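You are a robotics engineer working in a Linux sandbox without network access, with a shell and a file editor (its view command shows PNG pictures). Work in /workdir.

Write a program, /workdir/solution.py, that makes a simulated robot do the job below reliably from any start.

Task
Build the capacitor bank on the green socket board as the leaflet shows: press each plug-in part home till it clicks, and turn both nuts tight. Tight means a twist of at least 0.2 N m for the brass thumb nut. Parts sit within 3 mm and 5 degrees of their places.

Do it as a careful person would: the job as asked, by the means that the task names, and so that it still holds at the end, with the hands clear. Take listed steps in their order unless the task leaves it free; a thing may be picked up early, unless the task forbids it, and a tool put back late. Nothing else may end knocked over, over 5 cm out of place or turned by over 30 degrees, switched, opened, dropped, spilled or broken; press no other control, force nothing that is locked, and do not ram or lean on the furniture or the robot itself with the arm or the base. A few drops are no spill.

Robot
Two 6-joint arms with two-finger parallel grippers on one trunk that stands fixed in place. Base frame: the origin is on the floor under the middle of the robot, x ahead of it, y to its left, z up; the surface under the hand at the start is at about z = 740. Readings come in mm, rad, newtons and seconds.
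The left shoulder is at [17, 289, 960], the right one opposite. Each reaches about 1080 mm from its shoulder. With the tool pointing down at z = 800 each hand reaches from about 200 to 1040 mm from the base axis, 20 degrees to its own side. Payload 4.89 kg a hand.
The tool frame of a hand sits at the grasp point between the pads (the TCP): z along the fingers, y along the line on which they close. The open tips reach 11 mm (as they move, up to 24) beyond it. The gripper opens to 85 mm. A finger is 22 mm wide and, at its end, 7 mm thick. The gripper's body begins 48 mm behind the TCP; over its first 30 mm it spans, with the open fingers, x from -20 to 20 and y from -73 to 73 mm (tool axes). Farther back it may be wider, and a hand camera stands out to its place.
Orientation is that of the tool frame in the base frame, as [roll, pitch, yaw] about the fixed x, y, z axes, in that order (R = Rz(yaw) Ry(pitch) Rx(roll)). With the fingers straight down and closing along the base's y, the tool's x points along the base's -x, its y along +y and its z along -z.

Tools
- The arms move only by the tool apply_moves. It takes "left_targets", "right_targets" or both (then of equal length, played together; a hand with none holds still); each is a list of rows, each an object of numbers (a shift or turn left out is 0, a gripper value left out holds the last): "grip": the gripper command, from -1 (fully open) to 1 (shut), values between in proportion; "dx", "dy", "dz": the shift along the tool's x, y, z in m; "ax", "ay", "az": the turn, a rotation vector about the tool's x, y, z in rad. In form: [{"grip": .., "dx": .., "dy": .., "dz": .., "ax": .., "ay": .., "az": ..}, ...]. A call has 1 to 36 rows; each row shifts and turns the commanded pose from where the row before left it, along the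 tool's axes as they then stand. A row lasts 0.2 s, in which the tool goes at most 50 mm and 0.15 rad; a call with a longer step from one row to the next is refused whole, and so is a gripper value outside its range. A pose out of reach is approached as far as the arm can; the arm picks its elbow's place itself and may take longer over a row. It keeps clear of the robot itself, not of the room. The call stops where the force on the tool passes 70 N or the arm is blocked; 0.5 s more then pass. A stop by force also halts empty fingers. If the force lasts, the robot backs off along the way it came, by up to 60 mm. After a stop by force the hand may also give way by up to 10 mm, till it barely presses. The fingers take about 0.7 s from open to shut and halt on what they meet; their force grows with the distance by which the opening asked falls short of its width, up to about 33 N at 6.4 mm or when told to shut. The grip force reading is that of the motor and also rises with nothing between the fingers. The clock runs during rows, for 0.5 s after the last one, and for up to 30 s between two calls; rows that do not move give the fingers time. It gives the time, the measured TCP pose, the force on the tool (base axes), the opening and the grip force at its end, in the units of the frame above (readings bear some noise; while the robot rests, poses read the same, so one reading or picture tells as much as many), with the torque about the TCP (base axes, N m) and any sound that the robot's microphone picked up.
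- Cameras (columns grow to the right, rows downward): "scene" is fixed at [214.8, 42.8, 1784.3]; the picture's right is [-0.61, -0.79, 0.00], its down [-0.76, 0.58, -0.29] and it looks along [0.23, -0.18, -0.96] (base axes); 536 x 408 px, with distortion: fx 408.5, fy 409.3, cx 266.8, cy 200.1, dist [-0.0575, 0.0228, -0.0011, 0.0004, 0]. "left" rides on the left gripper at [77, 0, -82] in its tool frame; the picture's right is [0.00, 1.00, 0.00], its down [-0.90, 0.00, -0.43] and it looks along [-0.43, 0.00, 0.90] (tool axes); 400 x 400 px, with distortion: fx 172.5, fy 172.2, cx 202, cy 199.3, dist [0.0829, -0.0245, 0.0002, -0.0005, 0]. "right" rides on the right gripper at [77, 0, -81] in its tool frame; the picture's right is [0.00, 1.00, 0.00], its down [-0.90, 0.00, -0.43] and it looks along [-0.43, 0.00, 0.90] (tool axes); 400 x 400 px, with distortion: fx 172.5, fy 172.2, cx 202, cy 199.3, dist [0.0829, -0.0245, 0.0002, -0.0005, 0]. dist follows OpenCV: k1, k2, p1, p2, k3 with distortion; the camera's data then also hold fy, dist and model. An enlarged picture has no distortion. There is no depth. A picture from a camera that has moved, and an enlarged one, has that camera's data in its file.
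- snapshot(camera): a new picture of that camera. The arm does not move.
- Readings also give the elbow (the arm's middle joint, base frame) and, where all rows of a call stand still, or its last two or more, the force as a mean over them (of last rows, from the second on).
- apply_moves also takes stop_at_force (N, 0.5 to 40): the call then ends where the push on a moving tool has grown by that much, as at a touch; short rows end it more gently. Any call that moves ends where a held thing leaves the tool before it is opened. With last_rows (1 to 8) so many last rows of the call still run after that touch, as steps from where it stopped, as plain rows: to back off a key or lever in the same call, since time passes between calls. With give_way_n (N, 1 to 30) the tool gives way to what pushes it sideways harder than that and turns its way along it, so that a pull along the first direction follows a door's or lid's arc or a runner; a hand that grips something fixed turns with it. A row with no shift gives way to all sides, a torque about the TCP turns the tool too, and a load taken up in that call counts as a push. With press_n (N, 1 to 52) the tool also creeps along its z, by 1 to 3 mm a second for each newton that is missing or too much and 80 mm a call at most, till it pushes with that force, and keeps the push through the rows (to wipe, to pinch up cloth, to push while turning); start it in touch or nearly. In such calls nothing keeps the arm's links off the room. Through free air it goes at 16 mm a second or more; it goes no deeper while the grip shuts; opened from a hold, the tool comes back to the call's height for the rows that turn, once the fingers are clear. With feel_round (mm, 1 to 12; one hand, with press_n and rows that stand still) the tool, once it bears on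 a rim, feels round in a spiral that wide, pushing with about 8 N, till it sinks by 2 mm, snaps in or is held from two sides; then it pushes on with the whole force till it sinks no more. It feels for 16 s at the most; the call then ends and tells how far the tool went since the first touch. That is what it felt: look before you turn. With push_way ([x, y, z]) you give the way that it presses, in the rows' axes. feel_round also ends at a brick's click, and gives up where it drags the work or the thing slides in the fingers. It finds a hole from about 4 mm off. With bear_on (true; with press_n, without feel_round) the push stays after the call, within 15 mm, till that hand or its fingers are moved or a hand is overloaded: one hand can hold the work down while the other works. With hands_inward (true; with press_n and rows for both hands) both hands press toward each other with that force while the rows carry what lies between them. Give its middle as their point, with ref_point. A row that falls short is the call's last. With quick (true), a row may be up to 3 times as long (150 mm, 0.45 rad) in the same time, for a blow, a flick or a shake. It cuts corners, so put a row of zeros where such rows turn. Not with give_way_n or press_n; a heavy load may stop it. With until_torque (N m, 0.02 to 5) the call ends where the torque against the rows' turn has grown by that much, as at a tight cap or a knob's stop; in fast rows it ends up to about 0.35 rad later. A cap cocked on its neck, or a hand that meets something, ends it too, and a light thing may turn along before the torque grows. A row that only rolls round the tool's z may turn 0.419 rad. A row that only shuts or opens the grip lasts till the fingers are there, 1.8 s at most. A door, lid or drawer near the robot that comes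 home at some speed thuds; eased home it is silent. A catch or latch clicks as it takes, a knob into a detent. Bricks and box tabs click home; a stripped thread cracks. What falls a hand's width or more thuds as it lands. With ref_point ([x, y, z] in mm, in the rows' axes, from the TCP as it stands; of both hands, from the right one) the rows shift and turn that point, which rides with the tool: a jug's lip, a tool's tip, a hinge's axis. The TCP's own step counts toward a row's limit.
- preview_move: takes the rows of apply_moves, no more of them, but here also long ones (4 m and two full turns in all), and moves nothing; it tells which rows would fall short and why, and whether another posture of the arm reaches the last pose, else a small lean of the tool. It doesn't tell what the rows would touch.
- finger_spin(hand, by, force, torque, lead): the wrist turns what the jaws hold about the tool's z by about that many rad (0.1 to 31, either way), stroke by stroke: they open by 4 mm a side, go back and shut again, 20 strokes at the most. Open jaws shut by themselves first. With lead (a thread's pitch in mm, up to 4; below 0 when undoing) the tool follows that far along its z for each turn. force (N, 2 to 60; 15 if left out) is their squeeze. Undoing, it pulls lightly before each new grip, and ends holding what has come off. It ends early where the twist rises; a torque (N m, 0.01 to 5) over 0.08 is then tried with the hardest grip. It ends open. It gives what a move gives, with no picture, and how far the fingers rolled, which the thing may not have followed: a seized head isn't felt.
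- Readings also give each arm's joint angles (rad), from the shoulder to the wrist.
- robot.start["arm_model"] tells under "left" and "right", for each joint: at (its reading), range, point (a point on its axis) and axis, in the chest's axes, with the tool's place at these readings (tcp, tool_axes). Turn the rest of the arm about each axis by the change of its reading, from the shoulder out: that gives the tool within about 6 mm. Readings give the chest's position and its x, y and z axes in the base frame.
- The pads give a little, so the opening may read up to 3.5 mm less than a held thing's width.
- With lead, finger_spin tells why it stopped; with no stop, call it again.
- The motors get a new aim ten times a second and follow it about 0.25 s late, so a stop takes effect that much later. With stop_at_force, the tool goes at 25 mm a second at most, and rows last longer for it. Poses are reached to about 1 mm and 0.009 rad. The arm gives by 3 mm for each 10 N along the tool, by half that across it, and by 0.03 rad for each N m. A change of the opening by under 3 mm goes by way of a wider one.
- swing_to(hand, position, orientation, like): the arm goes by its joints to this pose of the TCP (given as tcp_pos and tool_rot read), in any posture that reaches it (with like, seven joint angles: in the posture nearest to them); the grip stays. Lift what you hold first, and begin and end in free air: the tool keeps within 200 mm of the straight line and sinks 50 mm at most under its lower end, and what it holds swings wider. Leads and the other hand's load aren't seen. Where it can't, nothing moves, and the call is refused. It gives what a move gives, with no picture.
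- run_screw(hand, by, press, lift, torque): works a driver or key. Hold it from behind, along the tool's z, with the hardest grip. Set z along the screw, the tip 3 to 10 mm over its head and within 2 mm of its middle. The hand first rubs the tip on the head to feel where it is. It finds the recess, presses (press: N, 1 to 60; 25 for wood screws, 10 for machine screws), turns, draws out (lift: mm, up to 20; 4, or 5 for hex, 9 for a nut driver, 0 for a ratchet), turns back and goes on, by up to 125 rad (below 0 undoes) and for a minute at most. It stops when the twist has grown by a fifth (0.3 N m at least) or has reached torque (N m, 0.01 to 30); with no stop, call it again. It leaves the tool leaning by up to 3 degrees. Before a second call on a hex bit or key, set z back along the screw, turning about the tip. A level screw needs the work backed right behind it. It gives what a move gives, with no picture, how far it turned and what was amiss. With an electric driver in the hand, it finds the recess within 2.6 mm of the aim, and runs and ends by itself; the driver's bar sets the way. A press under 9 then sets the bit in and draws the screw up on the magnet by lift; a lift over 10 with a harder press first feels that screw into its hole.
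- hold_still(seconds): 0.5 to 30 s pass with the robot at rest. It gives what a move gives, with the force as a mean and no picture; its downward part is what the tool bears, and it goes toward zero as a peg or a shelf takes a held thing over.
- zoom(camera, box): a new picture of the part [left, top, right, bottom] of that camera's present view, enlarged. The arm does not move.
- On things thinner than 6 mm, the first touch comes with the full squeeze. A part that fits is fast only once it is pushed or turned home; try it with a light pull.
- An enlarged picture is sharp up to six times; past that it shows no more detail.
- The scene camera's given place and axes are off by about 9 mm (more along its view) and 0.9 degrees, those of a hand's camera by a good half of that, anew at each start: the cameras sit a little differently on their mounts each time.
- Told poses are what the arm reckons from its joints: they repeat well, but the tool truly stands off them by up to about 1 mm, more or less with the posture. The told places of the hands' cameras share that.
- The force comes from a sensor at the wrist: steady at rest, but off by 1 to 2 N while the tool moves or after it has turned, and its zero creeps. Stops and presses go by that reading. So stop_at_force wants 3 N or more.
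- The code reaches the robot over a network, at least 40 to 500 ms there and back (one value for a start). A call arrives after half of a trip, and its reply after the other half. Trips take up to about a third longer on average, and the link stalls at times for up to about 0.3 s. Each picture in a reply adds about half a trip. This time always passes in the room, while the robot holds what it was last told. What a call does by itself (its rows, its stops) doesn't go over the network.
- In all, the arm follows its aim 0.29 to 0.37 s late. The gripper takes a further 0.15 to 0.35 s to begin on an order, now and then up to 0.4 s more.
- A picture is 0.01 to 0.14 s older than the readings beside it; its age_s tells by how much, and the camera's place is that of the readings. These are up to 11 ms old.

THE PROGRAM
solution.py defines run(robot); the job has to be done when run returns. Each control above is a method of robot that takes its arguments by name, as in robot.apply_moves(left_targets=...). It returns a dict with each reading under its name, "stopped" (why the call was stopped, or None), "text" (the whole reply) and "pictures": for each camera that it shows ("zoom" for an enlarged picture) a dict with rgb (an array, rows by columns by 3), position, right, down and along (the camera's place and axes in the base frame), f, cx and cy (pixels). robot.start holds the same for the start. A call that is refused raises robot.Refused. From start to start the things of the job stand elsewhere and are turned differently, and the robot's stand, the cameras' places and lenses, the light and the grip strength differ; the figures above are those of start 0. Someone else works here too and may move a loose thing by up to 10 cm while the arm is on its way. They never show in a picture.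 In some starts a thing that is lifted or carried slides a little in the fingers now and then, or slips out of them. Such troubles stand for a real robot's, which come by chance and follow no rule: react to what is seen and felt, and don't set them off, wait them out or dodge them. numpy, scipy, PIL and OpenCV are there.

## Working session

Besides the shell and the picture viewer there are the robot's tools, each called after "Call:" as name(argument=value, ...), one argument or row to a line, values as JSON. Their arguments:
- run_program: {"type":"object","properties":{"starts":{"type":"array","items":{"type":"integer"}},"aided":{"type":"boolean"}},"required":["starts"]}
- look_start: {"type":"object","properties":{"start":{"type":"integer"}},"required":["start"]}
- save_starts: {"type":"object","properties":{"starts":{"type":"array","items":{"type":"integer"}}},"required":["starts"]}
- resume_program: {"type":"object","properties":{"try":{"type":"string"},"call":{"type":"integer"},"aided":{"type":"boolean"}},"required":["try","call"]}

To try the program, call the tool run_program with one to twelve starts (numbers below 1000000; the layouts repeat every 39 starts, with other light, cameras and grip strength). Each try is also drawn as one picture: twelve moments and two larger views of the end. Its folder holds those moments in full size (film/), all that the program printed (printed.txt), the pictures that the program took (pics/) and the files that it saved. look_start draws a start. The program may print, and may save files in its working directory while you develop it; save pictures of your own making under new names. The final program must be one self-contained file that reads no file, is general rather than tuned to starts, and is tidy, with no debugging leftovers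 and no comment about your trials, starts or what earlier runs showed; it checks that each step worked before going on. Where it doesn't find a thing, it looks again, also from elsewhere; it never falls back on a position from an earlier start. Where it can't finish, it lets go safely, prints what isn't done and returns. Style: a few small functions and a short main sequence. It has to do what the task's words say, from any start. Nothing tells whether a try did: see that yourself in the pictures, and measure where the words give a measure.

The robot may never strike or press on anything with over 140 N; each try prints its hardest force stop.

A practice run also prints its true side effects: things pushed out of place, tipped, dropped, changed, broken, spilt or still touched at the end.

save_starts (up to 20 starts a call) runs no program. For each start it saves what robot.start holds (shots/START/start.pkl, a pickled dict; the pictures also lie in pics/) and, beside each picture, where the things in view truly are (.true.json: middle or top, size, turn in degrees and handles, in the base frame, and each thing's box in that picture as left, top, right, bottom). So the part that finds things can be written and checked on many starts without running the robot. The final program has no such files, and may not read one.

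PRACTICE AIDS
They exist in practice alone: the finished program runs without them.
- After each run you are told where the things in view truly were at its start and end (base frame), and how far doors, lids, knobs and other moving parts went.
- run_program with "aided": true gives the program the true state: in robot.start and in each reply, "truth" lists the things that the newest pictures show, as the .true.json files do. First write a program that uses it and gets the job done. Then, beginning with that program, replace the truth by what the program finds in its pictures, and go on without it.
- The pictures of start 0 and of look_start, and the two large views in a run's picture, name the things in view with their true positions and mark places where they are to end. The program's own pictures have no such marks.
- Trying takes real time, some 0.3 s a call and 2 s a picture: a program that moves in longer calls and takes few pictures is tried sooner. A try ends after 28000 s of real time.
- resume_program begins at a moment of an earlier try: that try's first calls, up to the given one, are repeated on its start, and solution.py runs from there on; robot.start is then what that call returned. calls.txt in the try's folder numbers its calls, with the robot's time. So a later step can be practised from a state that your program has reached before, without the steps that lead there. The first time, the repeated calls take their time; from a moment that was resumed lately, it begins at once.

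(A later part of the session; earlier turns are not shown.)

```bash
cd /workdir; cat dev/p2.py
```

```text
# ---------------------------------------------------------------- shapes

class Prism:
    """A convex profile drawn out along z and put in place, with points along its edges."""

    def __init__(self, profile, low, high, place=np.eye(4), spacing=3.0):
        up = np.array([0.0, 0, 1])
        ring = np.c_[profile, np.zeros(len(profile))]
        ahead = np.roll(ring, -1, axis=0)
        sides = np.cross(ahead - ring, up) / norm(ahead - ring, axis=1, keepdims=True)
        self.vertices = carry(place, np.r_[ring + low * up, ring + high * up])
        self.normals = np.r_[sides, [up, -up]] @ place[:3, :3].T
        self.reaches = (self.vertices @ self.normals.T).max(0)
        rows = []
        for a, b, side, before in zip(ring, ahead, sides, np.roll(sides, 1, axis=0)):
            for start, end, other in ((a + low * up, b + low * up, -up), (a + high * up, b + high * up, up),
                                      (a + low * up, a + high * up, before)):
                count = max(1, round(norm(end - start) / spacing))
                rows += [(start + (end - start) * (i + 0.5) / count, (end - start) / norm(end - start), other, side)
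                         for i in range(count)]
        self.edges = np.array(rows) @ place[:3, :3].T   # point, direction and the two faces' normals
        self.edges[:, 0] += place[:3, 3]

    def distance(self, points):
        """How far points lie outside at least; below zero inside."""
        return (points @ self.normals.T - self.reaches).max(-1)


def block(low, high, place=np.eye(4), spacing=3.0):
    return Prism(corners(low[:2], high[:2])[[0, 2, 3, 1]], low[2], high[2], place, spacing)


def rod(radius, low, high, place=np.eye(4), facets=24, spacing=3.0):
    angles = np.arange(facets) * 2 * np.pi / facets
    return Prism(radius * np.c_[np.cos(angles), np.sin(angles)], low, high, place, spacing)


class Shape:
    """A thing made of prisms."""

    def __init__(self, bodies):
        self.bodies = bodies
        self.vertices = np.concatenate([body.vertices for body in bodies])
        self.skin = np.concatenate([self.vertices] + [body.edges[:, 0] for body in bodies])
        self.middle = (self.vertices.min(0) + self.vertices.max(0)) / 2
        self.size = np.ptp(self.vertices, axis=0)

    def distance(self, points):
        return np.min([body.distance(points) for body in self.bodies], axis=0)

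    def centre(self, pose):
        return carry(pose, self.middle)

    def lowest(self, pose):
        return carry(pose, self.vertices)[:, 2].min()

    def clearance(self, pose, things):
        """The least gap between this shape and the things, given as (shape, pose)."""
        least = 30.0
        for other, place in things:
            between = inv(place) @ pose
            for a, b, into_a in ((other, self, between), (self, other, inv(between))):
                points = carry(into_a, b.skin)
                points = points[(np.abs(points - a.middle) < a.size / 2 + max(least, 0)).all(1)]
                if len(points):
                    least = min(least, a.distance(points).min())
        return least


def lettering(lines, half_thickness):
    """Points on both broad faces of a part, and how much ink its label has at each."""
    half, top = max(line[1] for line in lines) + 1, max(line[3] for line in lines) + 1
    low = min(line[2] for line in lines) - 1
    x, z = np.meshgrid(np.arange(-half, half, 0.5), np.arange(low, top, 0.5))
    ink = np.zeros(x.shape, np.float32)
    for text, half_width, foot, head in lines:
        paper = cv2.putText(np.zeros((90, 700), np.uint8), text, (10, 70), cv2.FONT_HERSHEY_SIMPLEX, 2, 255, 7)
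        left, upper, width, height = cv2.boundingRect(paper)
        spots = np.dstack([left + (x / half_width + 1) * width / 2, upper + (head - z) / (head - foot) * height])
        ink += cv2.remap(cv2.GaussianBlur(paper, (0, 0), 4), spots.astype(np.float32), None, cv2.INTER_LINEAR)
    front = np.c_[x.ravel(), np.full(x.size, -half_thickness), z.ravel()]
    return (front, front * (-1, -1, 1)), ink.ravel()


class Kind(Shape):
    """A sort of part. Its frame sits in the middle of its underside: x along its width, z up."""

    def __init__(self, name, colour, bodies, bores=(), pin_x=None, label=None, spin=180, entry=9):
        super().__init__(bodies)
        self.name, self.colour, self.label, self.entry = name, colour, label, entry
        self.shade = {'yellow': 'warm', 'brass': 'warm', 'white': None}.get(colour, colour)
        self.spins = [turn('z', angle) for angle in range(0, 360, spin)]
        self.pins = [rod(1.5, -8, 0, shift(x), 6) for x in ((-pin_x, pin_x) if pin_x else ())]
        self.whole, self.pin_shape = Shape(bodies + self.pins), self.pins and Shape(self.pins)
        edges = np.concatenate([body.edges for body in bodies])
        for own, other in ((2, 3), (3, 2)):
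            edges = edges[self.distance(edges[:, 0] + 0.6 * edges[:, own] - 0.3 * edges[:, other]) > 0]
        rims = [bore.edges[np.abs((bore.edges[:, 2] * bore.edges[:, 3]).sum(1)) < 0.1] for bore in bores]
        self.edges = np.concatenate([edges] + [rim[:, [0, 1, 2, 2]] for rim in rims])
        self.sharp = np.arange(len(self.edges)) >= len(edges)
        self.sharp[:len(edges)] = (edges[:, 2] * edges[:, 3]).sum(1) < 0.5
        self.rounding = 1.5 * (self.sharp & (np.arange(len(self.edges)) < len(edges)))

    def spun(self, pose, rotation):
        """The pose turned about the part's own middle."""
        return pose @ frame(self.middle) @ rotation @ frame(-self.middle)

    def resting(self, rotation, x, y):
        """The part turned so, with its middle at x, y and its lowest point on the table."""
        middle = carry(rotation, self.middle)
        return shift(x - middle[0], y - middle[1], TABLE - self.whole.lowest(rotation)) @ rotation


class Part:
    """A loose part, with how surely it was seen."""

    def __init__(self, kind, pose, score):
        self.kind, self.pose, self.score = kind, pose, score
        self.centre, self.thing = kind.centre(pose), (kind.whole, pose)


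ACROSS = shift(z=19) @ turn('x', 90)
CAPACITOR = Kind('capacitor', 'yellow', [block((-21, -10, 0), (21, 10, 32))], pin_x=14,
                 label=lettering([('0.33 uF', 13.2, 18.5, 24), ('1200 V', 12, 10, 15.5)], 10))
SENSOR = Kind('sensor', 'blue', [block((-17, -8, 0), (17, 8, 16.5)), rod(15, -8, 8, ACROSS)],
              bores=[rod(5, -8, 8, ACROSS, 12)], pin_x=10)
RESISTOR = Kind('resistor', 'white', [block((-24, -7, 0), (24, 7, 18))], pin_x=18)
BAR = Kind('clamp bar', 'red', [block((-114, -11, 0), (114, 11, 10), spacing=5)],
           bores=[rod(3.65, 0, 10, shift(x), 12) for x in (-102, 102)], entry=21)
NUT = Kind('thumb nut', 'brass', [rod(13, 6, 18), rod(9, 0, 6)], bores=[rod(3.3, 0, 18, facets=12)], spin=30, entry=11)
KINDS = [BAR, CAPACITOR, SENSOR, NUT, RESISTOR]
SURE = 0.72

# The board's frame sits in its middle at the height of the sockets' tops, y along the capacitors' row.
CAPACITOR_SEATS = [shift(20, y) for y in (70, 42, 14, -14, -42, -70)]
SENSOR_SEAT = shift(-38, 52) @ turn('z', 90)
RESISTOR_SEAT = shift(-38, -52) @ turn('z', 90)
BAR_SEAT = shift(20, 0, 33) @ turn('z', 90)
NUT_SEATS = [shift(20, y, 43) for y in (102, -102)]
HOLES = np.array([carry(seat, (side * pin_x, 0, -0.3)) for side in (-1, 1) for seat, pin_x in
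                  [(seat, 14) for seat in CAPACITOR_SEATS] + [(SENSOR_SEAT, 10), (RESISTOR_SEAT, 18)]])
BOARD = Shape([block((-60, -120, -22), (60, 120, -12), spacing=6), block((-3, -84, -12), (43, 84, 0), spacing=6),
               block((-49, 32, -12), (-27, 72, 0)), block((-48, -78, -12), (-28, -26, 0))]
              + [rod(radius, -12, top, shift(20, y), 6) for y in (-102, 102) for radius, top in ((7, 33), (4, 54))])
BAR_REST = Shape([block((-85, -30, -10), (85, 30, 0), spacing=6)])
LEAFLET = Shape([Prism([(0, 0), (150, 0), (135, 266)], -211, 211, turn('x', 90), 8)])


def tip(gap):
    """How far the fingers reach beyond the tool's grasp point at this opening."""
    return 24 - 57.15 * (1 - np.sqrt(1 - (gap / 114.3 - 0.122) ** 2))


@functools.cache
def fingers(width, play=0):
    """The room that the fingers take up as they close on this width from so far off each side."""
    end = tip(width)
    return Shape([block((-11, width / 2, end - 38), (11, width / 2 + play + thickness, end - short), turn('z', side))
                  for thickness, short in ((7, 0), (13, 6)) for side in (0, 180)])


@functools.cache
def hand(width, play):
    """The fingers, their links, the gripper's body, the camera and the wrist."""
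    half, end = width / 2 + play, tip(width)
    links = np.array([(half + 13, end - 35), (half + 31.5, end - 45), (68, -62), (68, -93)])
    links = cv2.convexHull(np.r_[links, links * (-1, 1)].astype(np.float32))[:, 0]
    return Shape(fingers(width, play).bodies + [
        Prism(links, -14, 14, turn('z', 90) @ turn('x', 90), 6),
        block((-20, -half - 13, -80), (20, half + 13, end - 38), spacing=6),
        block((-53, -22, -110), (0, 22, -74), spacing=10), block((0, -23, -113), (108, 23, -66), spacing=10),
        rod(45, -150, -78, facets=12, spacing=12), rod(62, -310, -150, facets=12, spacing=20)])


# ---------------------------------------------------------------- pictures

def ramp(values, zero, one):
    return np.clip((values - zero) / (one - zero), 0, 1)


def disc(radius):
    return cv2.getStructuringElement(cv2.MORPH_ELLIPSE, (2 * round(radius) + 1,) * 2)


COLOURS = {   # from how much redder and yellower than the table a pixel is, and how much brighter
    'yellow': lambda red, yellow, bright: ramp(yellow, 0.35, 0.65) * ramp(red, 0.5, 0.35),
    'brass': lambda red, yellow, bright: ramp(yellow + ramp(bright, 0, 0.3) * 0.2, 0.2, 0.45) * ramp(red, 0.55, 0.4),
    'warm': lambda red, yellow, bright: ramp(yellow + ramp(bright, 0, 0.3) * 0.15, 0.15, 0.4) * ramp(red, 0.8, 0.6),
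    'blue': lambda red, yellow, bright: ramp(-red, 0.1, 0.25) * ramp(-yellow, 0.15, 0.35),
    'red': lambda red, yellow, bright: ramp(red, 0.55, 0.8) * ramp(yellow, 0.5, 0.3),
    'green': lambda red, yellow, bright: ramp(-red, 0.1, 0.25) * ramp(yellow, -0.2, -0.1),
    'pink': lambda red, yellow, bright: ramp(red, 0.1, 0.2) * ramp(red, 0.7, 0.6) * ramp(yellow, 0.05, -0.05),
    'white': lambda red, yellow, bright: (ramp(-yellow - red, 0.02, 0.07) * ramp(np.hypot(red, yellow), 0.3, 0.2)
                                          * ramp(bright, -0.5, 0)),
    'table': lambda red, yellow, bright: ramp(np.hypot(red, yellow * 0.6), 0.16, 0.1) * ramp(bright, -1.5, -1.2),
    'marked': lambda red, yellow, bright: ramp(np.hypot(red, yellow), 0.03, 0.07),
}


class View:
    """A picture from a hand camera, with the pose that the hand had."""

    def __init__(self, arm, picture):
        self.arm, self.told = arm, arm.told
        self.focus, self.centre = picture['f'], (picture['cx'], picture['cy'])
        self.rgb = cv2.GaussianBlur(picture['rgb'].astype(np.float32), (0, 0), 0.7)
        logs = np.log(cv2.GaussianBlur(self.rgb, (0, 0), 0.8) + 8)
        self.tints = np.dstack([logs[..., 0] - logs[..., 1], logs[..., 1] - logs[..., 2],
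                                logs[..., 1] - np.percentile(logs[..., 1], 65)]).astype(np.float32)
        self.masks, self.in_front = {}, []

    @property
    def camera(self):
        return frame(self.arm.offset) @ self.told @ self.arm.mount

    def project(self, points):
        seen = carry(inv(self.camera), points)
        return seen[..., :2] / np.maximum(seen[..., 2:], 1) * self.focus + self.centre

    def sample(self, image, points):
        """The image's values where these points appear; not a number outside the picture."""
        spots = self.project(points).astype(np.float32)
        rows = spots.reshape(-1, spots.shape[-2], 2)
        values = np.concatenate([cv2.remap(image, rows[first:first + 30000], None, cv2.INTER_LINEAR,
                                           borderValue=(np.nan,) * 4) for first in range(0, len(rows), 30000)])
        return values.reshape(spots.shape[:-1] + image.shape[2:])

    def mask(self, colour):
        if colour not in self.masks:
            tints = self.tints - np.r_[self.arm.table_tint, 0].astype(np.float32)
            self.masks[colour] = COLOURS[colour](*tints.transpose(2, 0, 1)).astype(np.float32)
        return self.masks[colour]

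    def pixel(self, point):
        """The size of a pixel at this point."""
        return carry(inv(self.camera), point)[2] / self.focus

    def silhouette(self, points):
        """Which pixels a convex thing with these corners covers."""
        hull = cv2.convexHull(np.clip(self.project(points), -1e4, 1e4).round().astype(np.int32))
        covered = cv2.fillConvexPoly(np.zeros(self.rgb.shape[:2], np.uint8), hull, 1)
        return cv2.dilate(covered, np.ones((5, 5))) > 0

    def floor(self, things):
        """For each pixel, how high the thing that it shows may be; the line of sight is free above that."""
        heights = np.full(self.rgb.shape[:2], TABLE + 75, np.float32)
        for colour, height in (('yellow', 22), ('pink', 16), ('green', 11), ('table', 0)):
            heights[self.mask(colour) > 0.5] = TABLE + height
        for shape, pose in things:
            for body in shape.bodies:
                points = carry(pose, body.vertices)
                covered = self.silhouette(points)
                heights[covered] = np.minimum(heights[covered], TABLE if shape is LEAFLET else points[:, 2].max())
        pixel = (self.camera[2, 3] - TABLE) / self.focus
        return cv2.dilate(cv2.erode(heights, disc(3 / pixel)), disc(4 / pixel))

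    def dark_spots(self, radius):
        """The middles of small dark spots of about this radius in pixels."""
        grey = self.rgb.max(axis=2)
        depth = 1 - grey / np.maximum(cv2.morphologyEx(grey, cv2.MORPH_CLOSE, disc(2.5 * radius)), 30)
        labels, count = ndimage.label(depth > 0.4)
        areas = np.bincount(labels.ravel()) / (np.pi * radius ** 2)
        wanted = [i for i in range(1, count + 1) if 0.2 < areas[i] < 4]
        return np.reshape(ndimage.center_of_mass(depth - 0.35, labels, wanted), (-1, 2))[:, ::-1]


class Plan:
    """How much of a colour the views show over a stretch of the table, seen from above."""
    CELL = 2.0

    def __init__(self, views, colour, low, high, z, things=()):
        self.low = np.array(low[:2], float)
        x, y = np.meshgrid(*(np.arange(a, b, self.CELL) for a, b in zip(low[:2], high[:2])), indexing='ij')
        self.points = np.dstack([x, y, np.full(x.shape, z)])
        masks = [view.mask(colour).copy() for view in views]
        for (shape, pose), (view, mask) in itertools.product(things, zip(views, masks)):
            if shape is LEAFLET:
                mask[view.silhouette(carry(pose, shape.vertices))] = np.nan
        layers = np.array([view.sample(mask, self.points) for view, mask in zip(views, masks)])
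        self.values = (np.nansum(layers, 0) / np.maximum(np.isfinite(layers).sum(0), 1)).astype(np.float32)
< truncated lines 283-293 >
...pe=cv2.BORDER_CONSTANT))
        return np.max(scores, axis=0), np.array(yaws)[np.argmax(scores, axis=0)]

    def best(self, half_x, half_y, yaws, margin):
        """The pose and the score of the rectangle that fits best."""
        scores, turns = self.match(corners((-half_x, -half_y, 0), (half_x, half_y, 0)), yaws, margin)
        cell = np.unravel_index(scores.argmax(), scores.shape)
        return frame(self.points[cell]) @ turn('z', turns[cell]), scores[cell]


# ---------------------------------------------------------------- fitting parts to pictures

def visible_edges(kind, pose, view):
    """Points on the edges that the view shows, the way across each, its weight, and whether it is outline."""
    points, along, one, other = kind.edges.transpose(1, 0, 2)
    rays = carry(inv(pose), view.camera[:3, 3]) - points
    rays /= norm(rays, axis=1, keepdims=True)
    facing = ((one * rays).sum(1) > 0) * 1 + ((other * rays).sum(1) > 0)
    shown = (facing == 1) | ((facing == 2) & kind.sharp)
    if len(kind.bodies) > 1:
        shown &= kind.distance(points + rays * np.array([2, 5, 9, 15])[:, None, None]).min(0) > -0.3
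    for shape, place in view.in_front:
        sight = points[shown] + rays[shown] * np.arange(2, 60, 4)[:, None, None]
        shown[shown] = shape.distance(carry(inv(place) @ pose, sight)).min(0) > -0.5
    across = np.cross(along, rays)
    weights = norm(across, axis=1) + 1e-9
    across *= (np.where((across * (one + other)).sum(1) < 0, -1, 1) / weights)[:, None]
    overhang = np.abs((one * across).sum(1)) + np.abs((other * across).sum(1)) - 1
    rounding = np.where(facing == 1, overhang, 0.3 * ((one + other) * across).sum(1)) * kind.rounding
    points = points - across * rounding[:, None]
    return carry(pose, points[shown]), across[shown] @ pose[:3, :3].T, weights[shown], facing[shown] == 1


def edge_strength(view, colour, points, across, outline, offsets, half):
    """How strong an edge of a thing of this colour each point has, at each offset across it."""
    inner, outer = (points[:, None] + across[:, None] * (offsets + side * half)[:, None] for side in (-1, 1))
    one, other = view.sample(view.rgb, inner), view.sample(view.rgb, outer)
    strength = norm(one - other, axis=2) / (7 + 0.04 * norm(one + other, axis=2))
    if colour:
        within, beyond = (view.sample(view.mask(colour), line) for line in (inner, outer))
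        strength *= np.where(outline[:, None], ramp(within, 0, 0.6) * (1 - 0.5 * ramp(beyond, 0.7, 1)),
                             ramp(np.maximum(within, beyond), 0, 0.6))
    return strength


def refine(kind, pose, views, play=(10, 10, 6, 20, 20, 20), axes=np.eye(4), reaches=(7, 7, 5, 5, 3, 3, 2, 1.3, 1.3)):
    """Moves the pose till the part's edges lie on those in the views; play tells how free it is along the axes."""
    stiffness = np.diag(1 / np.r_[play[:3], np.radians(play[3:])] ** 2)
    gone = np.zeros(6)
    for reach in reaches:
        pivot = frame(kind.centre(pose), axes[:3, :3])
        slopes, misses, trusts = [], [], []
        for view in views:
            points, across, weights, outline = visible_edges(kind, pose, view)
            pixel = view.pixel(pivot[:3, 3])
            offsets = np.linspace(-1, 1, 25) * max(reach, 2 * pixel)
            strength = np.nan_to_num(edge_strength(view, kind.shade, points, across, outline, offsets,
                                                   max(1.3 * pixel, 0.4, reach / 8)))
            best = (np.sqrt(strength) * np.exp(-0.35 * np.linspace(-1, 1, 25) ** 2)).argmax(1)
            local = across @ pivot[:3, :3]
            slopes.append(np.c_[local, np.cross(carry(inv(pivot), points), local)])
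            misses.append(offsets[best])
            trusts.append(weights * ramp(strength[np.arange(len(best)), best], 0.25, 1.2))
        slopes, misses, trusts = (np.concatenate(parts) for parts in (slopes, misses, trusts))
        step = np.zeros(6)
        for scale in (reach, reach / 3, reach / 4):
            weighted = slopes.T * trusts / (1 + ((misses - slopes @ step) / scale) ** 2) / 4
            step = np.linalg.solve(weighted @ slopes + stiffness, weighted @ misses - stiffness @ gone)
        gone += step
        pose = pivot @ nudge(step) @ inv(pivot) @ pose
    return pose


def agreement(kind, pose, views):
    """From 0 to 1, how well the part's edges show in the views at this pose."""
    shares = []
    for view in views:
        points, across, weights, outline = visible_edges(kind, pose, view)
        pixel = view.pixel(kind.centre(pose))
        offsets = np.array([-1, 0, 1]) * max(0.2 + 0.5 * pixel, 0.5)
        strength = edge_strength(view, kind.shade, points, across, outline, offsets, max(1.3 * pixel, 0.4)).max(1)
        seen = np.isfinite(strength)
        if seen.mean() > 0.6:
            shares.append(np.average(ramp(strength[seen], 0.2, 0.9), weights=weights[seen]))
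    return np.mean(shares) if shares else 0.0


def pin_evidence(kind, pose, views):
    """How clearly the pins and the label show where this pose has them."""
    evidence = 0.0
    for view in views:
        eye = carry(inv(pose), view.camera[:3, 3])
        for pin in kind.pins:
            points = pin.vertices.mean(0) + np.outer((-2.5, -1, 0.5, 2), (0, 0, 1))
            rays = (eye - points) / norm(eye - points, axis=1, keepdims=True)
            free = kind.distance(points + rays * np.arange(2, 40, 3)[:, None, None]).min(0) > 0.5
            across = np.cross((0, 0, 1), rays)
            across = across / norm(across, axis=1, keepdims=True) @ pose[:3, :3].T
            strength = np.nan_to_num(edge_strength(view, None, carry(pose, points), across, None,
                                                   np.linspace(-2.5, 2.5, 11), 0.8))
            both_sides = np.minimum(strength[:, :5].max(1), strength[:, 6:].max(1))
            evidence += np.mean(free * (ramp(both_sides, 0.3, 1.2) - 0.35)) / 2
        if kind.label and abs(eye[1]) > 0.4 * norm(eye):
            faces, ink = kind.label
            shade = view.sample(view.rgb, carry(pose, faces[int(eye[1] > 0)]))[:, 0]
            if np.isfinite(shade).all() and shade.std() > 0:
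                evidence += np.corrcoef(-shade, ink)[0, 1] - 0.2
    return evidence / len(views)


def merit(kind, pose, views):
    """Ranks the poses of a part: they must match the views and must not reach into the table."""
    sunk = TABLE - kind.whole.lowest(pose)
    return (likeness(kind, pose, views) + 0.25 * pin_evidence(kind, pose, views) + 0.02 * pose[2, 2]
            - 0.03 * max(sunk - 2, 0))


def flips(kind, pose):
    return [pose, kind.spun(pose, turn('y', 180))] if kind.pins and len(kind.bodies) == 1 else [pose]


def levelled(kind, pose):
    """The pose turned about the part's middle till its lowest face is level."""
    upright = pose[:3, np.abs(pose[2, :3]).argmax()]
    axis = np.cross(upright, (0, 0, np.sign(upright[2])))
    pivot = frame(kind.centre(pose))
    return pivot @ nudge(np.r_[0, 0, 0, axis / np.sinc(np.arcsin(norm(axis)) / np.pi)]) @ inv(pivot) @ pose


def settle(kind, pose, views):
    """Polishes a fit, and takes the part as level where that matches the views as well."""
    pose = refine(kind, pose, views, reaches=(3, 2, 2, 2, 1.3, 1.3, 1.3))
    level = refine(kind, levelled(kind, pose), views, (3, 3, 3, 0.01, 0.01, 5), reaches=(3, 2, 2, 1.3, 1.3))
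    as_good = agreement(kind, level, views) > agreement(kind, pose, views) - 0.04
    return level if as_good or apart(level, pose)[1] < 9 else pose


def likeness(kind, pose, views):
    """From 0 to 1, how surely the views show such a part there. A nut must also show its dark bore."""
    inside = carry(pose, kind.middle + (kind.skin - kind.middle) * np.array([0.5, 0.8])[:, None, None])
    fills = np.array([view.sample(view.mask(kind.colour), inside) for view in views])
    fill = np.nansum(fills) / max(np.isfinite(fills).sum(), 1)
    score = agreement(kind, pose, views) * ramp(fill, 0, 0.35 if kind.colour == 'white' else 0.85)
    if kind is NUT:
        face = 18 if pose[2, 2] > 0 else 0
        points = carry(pose, [(0, 0, face), (7, 0, face), (-7, 0, face), (0, 7, face), (0, -7, face)])
        shades = np.array([view.sample(view.rgb, points)[:, 0] for view in views])
        score *= 0.7 + 0.3 * np.nan_to_num(ramp(shades[:, 0] / shades[:, 1:].min(1), 0.9, 0.6)).max()
    return score


def within(point, things):
    return any(shape.distance(carry(inv(pose), point)) < 2 for shape, pose in things)


def find_parts(kind, views, low, high, things):
    """The parts of this kind on a stretch of the table, apart from the things known already."""
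    margin = kind.size.max() / 2 + 16
    plan = Plan(views, kind.colour, low - margin, high + margin, TABLE + 16, things)
    tilts = [turn('x', a) for a in ((0, 90) if kind is BAR else (0, 55, 90, 125, 180))]
    tilts += [] if kind in (BAR, NUT) else [turn('y', 90)]
    yaws = np.arange(0, 180, 3) if kind is BAR else np.arange(0, 360, 15)
    matches = [plan.match(carry(tilt, kind.vertices - kind.middle), yaws) for tilt in tilts]
    overall = np.max([scores for scores, _ in matches], axis=0)
    inside = ((plan.points[..., :2] > low) & (plan.points[..., :2] < high)).all(2)
    peaks = np.argwhere((overall == ndimage.maximum_filter(overall, 9)) & (overall > 0.3) & inside)
    peaks = [(i, j) for i, j in peaks if not within(plan.points[i, j], things)]
    found = []
    for i, j in sorted(peaks, key=lambda cell: -overall[cell])[:16]:
        near = [view for view in views if np.isfinite(view.sample(view.rgb, plan.points[i, j][None])).all()]
        window = np.s_[max(i - 3, 0):i + 4, max(j - 3, 0):j + 4]
        poses = []
        for tilt, (scores, turns) in zip(tilts, matches):
            cell = np.unravel_index(scores[window].argmax(), scores[window].shape)
            for flip in (0,) if kind is BAR else (0, 180):
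                seed = kind.resting(turn('z', turns[window][cell] + flip) @ tilt, *plan.points[window][cell][:2])
                poses += flips(kind, refine(kind, seed, near))
        pose = settle(kind, max(poses, key=lambda pose: merit(kind, pose, near)), near)
        found.append(Part(kind, pose, likeness(kind, pose, near)))
    distinct = []
    for part in sorted(found, key=lambda part: -part.score):
        if part.score > 0.5 and not within(part.centre, things + [other.thing for other in distinct]):
            distinct.append(part)
    return distinct


# ---------------------------------------------------------------- the board and the cameras

def match_holes(view, board, doubt):
    """Which of the board's holes the view shows, and where; they may lie off by the doubt."""
    pixel = view.pixel(board[:3, 3])
    expected, spots = view.project(carry(board, HOLES)), view.dark_spots(1.7 / pixel)
    basis = np.c_[expected, np.ones(len(HOLES))]
    slides = (spots[:, None] - expected).reshape(-1, 2)
    best, most = (np.zeros(0, int), np.zeros((0, 2))), 10
    for slide in slides[norm(slides, axis=1) * pixel < doubt]:
        moved = expected + slide
        for tolerance in (8, 5, 3, 2):
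            gaps = norm(moved[:, None] - spots, axis=2) * pixel
            which = np.flatnonzero(gaps.min(1) < min(tolerance, doubt))
            where = spots[gaps.argmin(1)[which]]
            if len(which) > 5:
                moved = basis @ np.linalg.lstsq(basis[which], where, rcond=None)[0]
        worth = ramp(gaps.min(1), 3, 0).sum()
        if worth > most:
            best, most = (which, where), worth
    return best


def calibrate(arms, views, board):
    """Fits the board's pose, both cameras' mounts and the offset between the arms to the holes seen."""
    mounts = [arm.mount for arm in arms]
    spread = np.r_[50, 50, 1, 5, ([7] * 3 + [0.012] * 3) * 2, [0.7] * 3]

    def adopt(values):
        for arm, mount, change in zip(arms, mounts, (values[4:10], values[10:16])):
            arm.mount, arm.offset = mount @ nudge(change), values[16:] * arm.side / 2
        return frame(values[:3]) @ board @ turn('z', values[3])

    def misses(values):
        holes = carry(adopt(values), HOLES)
        return np.concatenate([(view.project(holes[which]) - spots).ravel() * view.pixel(board[:3, 3]) / 0.7
                               for view, (which, spots) in zip(views, sightings)] + [values / spread])

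    values = np.zeros(len(spread))
    for doubt in (30, 5, 2):
        sightings = [match_holes(view, adopt(values), doubt) for view in views]
        values = least_squares(misses, values, x_scale=spread, loss='soft_l1').x
    useful = [view.arm for view, (which, _) in zip(views, sightings) if len(which)]
    if min(map(useful.count, arms)) < 4 or np.abs(values / spread).max() > 5 or misses(values).std() > 0.7:
        adopt(np.zeros(len(spread)))
        raise Trouble('the holes of the board do not show clearly')
    return adopt(values)


def learn_table_tint(arm, views):
    """Notes the colour that the table in front of the robot has in this arm's camera."""
    x, y = np.meshgrid(np.arange(320, 560, 4), np.arange(-50, 250, 4) * arm.side)
    points = np.dstack([x, y, np.full(x.shape, TABLE)])
    tints = np.concatenate([view.sample(view.tints, points) for view in views if view.arm is arm])
    arm.table_tint = np.nanmedian(tints, axis=(0, 1))[:2]


def find_leaflet(views, board):
    """The pose of the leaflet's foot, from the lines printed between its panels."""
    up, across = np.arange(14, 140, 14), np.arange(-190, 200, 20)
    lines = np.array([(0, y, z) for y in np.arange(-202, 203, 101) for z in up]
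                     + [(0, y, z) for y in across for z in (0, 8, 145)])
    lines = carry(turn('y', 27), lines)
    ridges = []
    for view in views:
        grey = view.rgb.mean(2)
        depth = 1 - grey / np.maximum(cv2.morphologyEx(grey, cv2.MORPH_CLOSE, np.ones((7, 7))), 30)
        paper = ramp(ndimage.grey_opening(grey, 3) / np.percentile(grey, 80), 0.4, 0.6)
        ridges.append((ramp(depth, 0.02, 0.1) * paper).astype(np.float32))
    best = np.array([150.0, 0, 0])
    for steps, counts in (((4, 4, 1.5), (16, 28, 7)), ((1, 1, 0.4), (9, 4, 4))):
        grid = best + steps * (np.indices(2 * np.array(counts) + 1).reshape(3, -1).T - counts)
        turned = {yaw: carry(turn('z', yaw), lines) for yaw in set(grid[:, 2])}
        points = np.array([turned[yaw] + (x, y, 0) for x, y, yaw in grid]) + (*board[:2, 3], TABLE)
        total, count = 0, 0
        for view, ridge in zip(views, ridges):
            size = int(1.2 * steps[0] / view.pixel(board[:3, 3])) | 1
            values = view.sample(cv2.dilate(ridge, np.ones((size, size))) - cv2.blur(ridge, (31, 31)), points)
            total, count = total + np.nansum(values, 1), count + np.isfinite(values).sum(1)
        scores = total / (count + 60)
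        best = grid[scores.argmax()]
    if scores.max() < 0.11:
        raise Trouble('the leaflet does not show clearly')
    return shift(*board[:2, 3] + best[:2], TABLE) @ turn('z', best[2])
```

```bash
cd /workdir; cat dev/p3.py
```

```text
# ---------------------------------------------------------------- planning grips

PAD = np.array([(x, 0, -z) for x in range(-10, 11, 2) for z in range(3, 37, 2)], float)
APPROACH = 35
HANDOVER = 1.5


class Grip:
    """A way to hold a part: the tool's pose in the part's frame. The firmer the hold, the lower its cost."""

    def __init__(self, kind, pose):
        self.kind, self.pose = kind, pose
        self.width = round(kind.size[np.abs(pose[:3, 1]).argmax()])
        self.lean = np.degrees(np.arccos(np.clip(-pose[2, 2], -1, 1)))
        pads = PAD + (0, 0, tip(self.width))
        touching = np.all([kind.distance(carry(pose, pads + (0, side * (self.width / 2 - 0.6), 0))) < 0
                           for side in (-1, 1)], axis=0)
        part = carry(inv(pose), np.r_[[kind.middle], kind.whole.vertices])
        self.area, self.off_centre, depth = 4 * touching.sum(), abs(part[0, 0]), tip(self.width) - part[:, 2].min()
        self.cost = np.inf
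        if self.area > 40 and depth < 36:
            self.cost = 200 / self.area + norm(pads[touching].mean(0) - part[0]) / 25 + depth / 100

    def seating_cost(self):
        """How ill this grip suits putting the part in its place."""
        most_lean, most_off = (4, 2) if self.kind is NUT else (22, 40 if self.kind is BAR else 9)
        if self.lean > most_lean or self.off_centre > most_off or self.kind is CAPACITOR and self.width < 40:
            return np.inf
        return self.cost + self.lean / 20 + self.off_centre / 8


@functools.cache
def grips(kind):
    """All the usable ways to hold a part of this kind."""
    closings = [turn('z', 90), np.eye(4), turn('x', 90)]
    if kind is NUT:
        closings = kind.spins[:6] + closings[2:]
    found = []
    for closing, angle in itertools.product(closings, range(0, 360, 15)):
        axes = frame(kind.middle) @ closing @ turn('y', angle)
        width = kind.size[np.abs(axes[:3, 1]).argmax()]
        for across, depth in itertools.product((0, -8, 8, -15, 15), (-9, -6, -3, 0, 3, 5, 7, 10, 13)):
            pose = axes @ shift(across, 0, depth - tip(min(width, 80)))
            if width < 60 and Grip(kind, pose).cost < np.inf and (
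                    not kind.pins or fingers(round(width), 7).clearance(pose, [(kind.pin_shape, np.eye(4))]) > 2):
                found += [Grip(kind, pose), Grip(kind, pose @ turn('z', 180))]
    return found


def sweep(tool):
    """Poses along the last stretch of a hand's way to a part."""
    return [tool @ shift(z=-back) for back in (0, APPROACH / 2, APPROACH)]


@functools.cache
def can_share(giving, taking, margin=3):
    """Whether two hands can hold a part together, and come and go."""
    angle = np.degrees(np.arccos(np.clip(giving.pose[:3, 2] @ taking.pose[:3, 2], -1, 1)))
    pairs = [(giving.pose, pose) for pose in sweep(taking.pose)] + [(sweep(giving.pose)[1], taking.pose)]
    return 55 < angle < 155 and all(
        model(giving.width, 5).clearance(one, [(model(taking.width, 5), other)]) > margin
        for model in (fingers, hand) for one, other in pairs)


def meeting(giver, giving, taker, taking):
    """Where to hold a part so that both arms reach it with these grips, or None."""
    a, b = giving.pose[:3, 2], taking.pose[:3, 2]
    across, down = (a - b) / norm(a - b), (a + b) / norm(a + b)
    axes = np.diag((giver.side, -giver.side, -1)) @ np.array([np.cross(across, down), across, down])
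    for yaw, roll in itertools.product((0, 30, -30), (0, 20, -20)):
        pose = shift(430) @ turn('z', yaw) @ turn('x', roll) @ frame(axes=axes) @ frame(-giving.kind.middle)
        lowest = min(giving.kind.whole.lowest(pose), *(hand(grip.width, 7).lowest(pose @ grip.pose)
                                                       for grip in (giving, taking)))
        pose = shift(z=FREE_AIR - lowest) @ pose
        if all(arm.solve(pose @ grip.pose @ shift(z=-back)) is not None
               for arm, grip in ((giver, giving), (taker, taking)) for back in (0, 90)):
            return pose
    return None


class Surroundings:
    """The room round a loose part: the things known to be there, and what fresh views show to be free."""

    def __init__(self, part, things, views):
        self.part, self.things, self.views = part, things, views
        self.floors = [view.floor(things + [part.thing]) for view in views]

    def admit(self, shape, pose, margin):
        points = carry(pose, shape.skin)
        points = points[points[:, 2] < TABLE + 77]
        points = points[self.part.kind.distance(carry(inv(self.part.pose), points)) > 3.4]
        seen_free = not len(points) or np.any([view.sample(floor, points) < points[:, 2] - 1
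                                               for view, floor in zip(self.views, self.floors)], axis=0).all()
        return seen_free and shape.clearance(shift(z=margin - 1) @ pose, self.things) > margin


Route = collections.namedtuple('Route', 'cost grip meeting')
Pick = collections.namedtuple('Pick', 'cost arm grip play part views')


class Planner:
    """Chooses the grips that bring a part from the table to one seat."""

    def __init__(self, arms, kind, seat, fixed):
        self.arms, self.kind, self.seat, self.fixed = arms, kind, seat, fixed
        self.finals = sorted((grip for grip in grips(kind) if grip.seating_cost < np.inf and grip.off_centre < 1),
                             key=lambda grip: grip.seating_cost)
        self.route = functools.cache(self.route)

    def other(self, arm):
        return self.arms[arm is self.arms[0]]

    def seated(self, arm, grip):
        """The tool's pose when the part, held so, is in its seat; None where that cannot be."""
        if grip.seating_cost < np.inf:
            tools = [self.seat @ spin @ grip.pose for spin in self.kind.spins]
            for tool in sorted(tools, key=lambda tool: apart(tool, DOWN)[1] + apart(tool, arm.tool)[1] / 2):
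                room = hand(grip.width, 4).clearance(shift(z=2) @ tool, self.fixed)
                if room > 3 and arm.solve(tool) is not None:
                    return tool
        return None

    def route(self, arm, grip):
        """How to go on with a part held so: with this grip, with the other hand's, or by laying it aside."""
        taker = self.other(arm)
        best = Route(self.finals[0].seating_cost + 5, None, None)
        if grip.seating_cost < best.cost and self.seated(arm, grip) is not None:
            best = Route(grip.seating_cost, grip, None)
        for final in self.finals:
            cost = final.seating_cost + HANDOVER
            if cost < best.cost and can_share(grip, final) and self.seated(taker, final) is not None:
                pose = meeting(arm, grip, taker, final)
                if pose is not None:
                    return Route(cost, final, pose)
        return best

    def pick(self, room):
        """The best way to lift a part, or None if it is hemmed in."""
        part, options, best = room.part, [], None
        if self.kind.whole.clearance(shift(z=8) @ part.pose, room.things) < -2:
            return None
        for grip in grips(self.kind):
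            tool = part.pose @ grip.pose
            if tool[2, 2] < -0.75 and fingers(grip.width, 4).lowest(tool) > TABLE + 2:
                cost = grip.cost + np.arccos(min(-tool[2, 2], 1)) * 2.5 + apart(tool, DOWN)[1] / 600
                onward = min(grip.seating_cost, self.finals[0].seating_cost + HANDOVER)
                options += [(cost + extra, onward, grip, play, margin)
                            for extra, play, margin in ((0, 7, 5), (0.5, 5, 3), (1.2, 3.5, 1.2))]
        for cost, onward, grip, play, margin in sorted(options, key=lambda option: option[0] + option[1]):
            if best and cost + onward > best.cost:
                break
            tool = part.pose @ grip.pose
            if all(room.admit(hand(grip.width, play), pose, margin) for pose in sweep(tool)):
                for arm in self.arms:
                    if all(arm.solve(pose) is not None for pose in (tool, shift(z=110) @ tool)):
                        total = cost + max(0, -arm.side * tool[1, 3]) / 300 + self.route(arm, grip).cost
                        if not best or total < best.cost:
                            best = Pick(total, arm, grip, play, part, room.views)
        return best

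    def drag(self, room):
        """An arm, a pose for its shut fingertips on a hemmed-in part, and a shift that draws the part clear."""
        part, ways = room.part, []
        for heading in range(0, 360, 20):
            way = turn('z', heading)[:3, 0]
            poses = [frame(way * length + (0, 0, 4)) @ part.pose for length in (10, 20, 30, 40)]
            inward = way[:2] @ ((self.seat[0, 3] - 150, self.seat[1, 3]) - part.centre[:2])
            if inward > 0 and all(room.admit(self.kind, pose, -1) for pose in poses):
                ways.append((self.kind.clearance(poses[-1], room.things), way * 40))
        top = (*part.centre[:2], carry(part.pose, self.kind.vertices)[:, 2].max())
        for _, way in sorted(ways, key=lambda option: -option[0]):
            for tilt, yaw, arm in itertools.product((0, -15, 15, -30), range(0, 360, 30), self.arms):
                tool = frame(top) @ turn('z', yaw) @ DOWN @ turn('y', tilt) @ shift(z=-tip(0))
                poses = [frame(way * share + (0, 0, 4)) @ tool for share in (0, 0.5, 1)]
                if all(room.admit(hand(0, 0), pose, 3) and arm.solve(pose) is not None for pose in poses):
                    return arm, tool, frame(way)
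        return None
```

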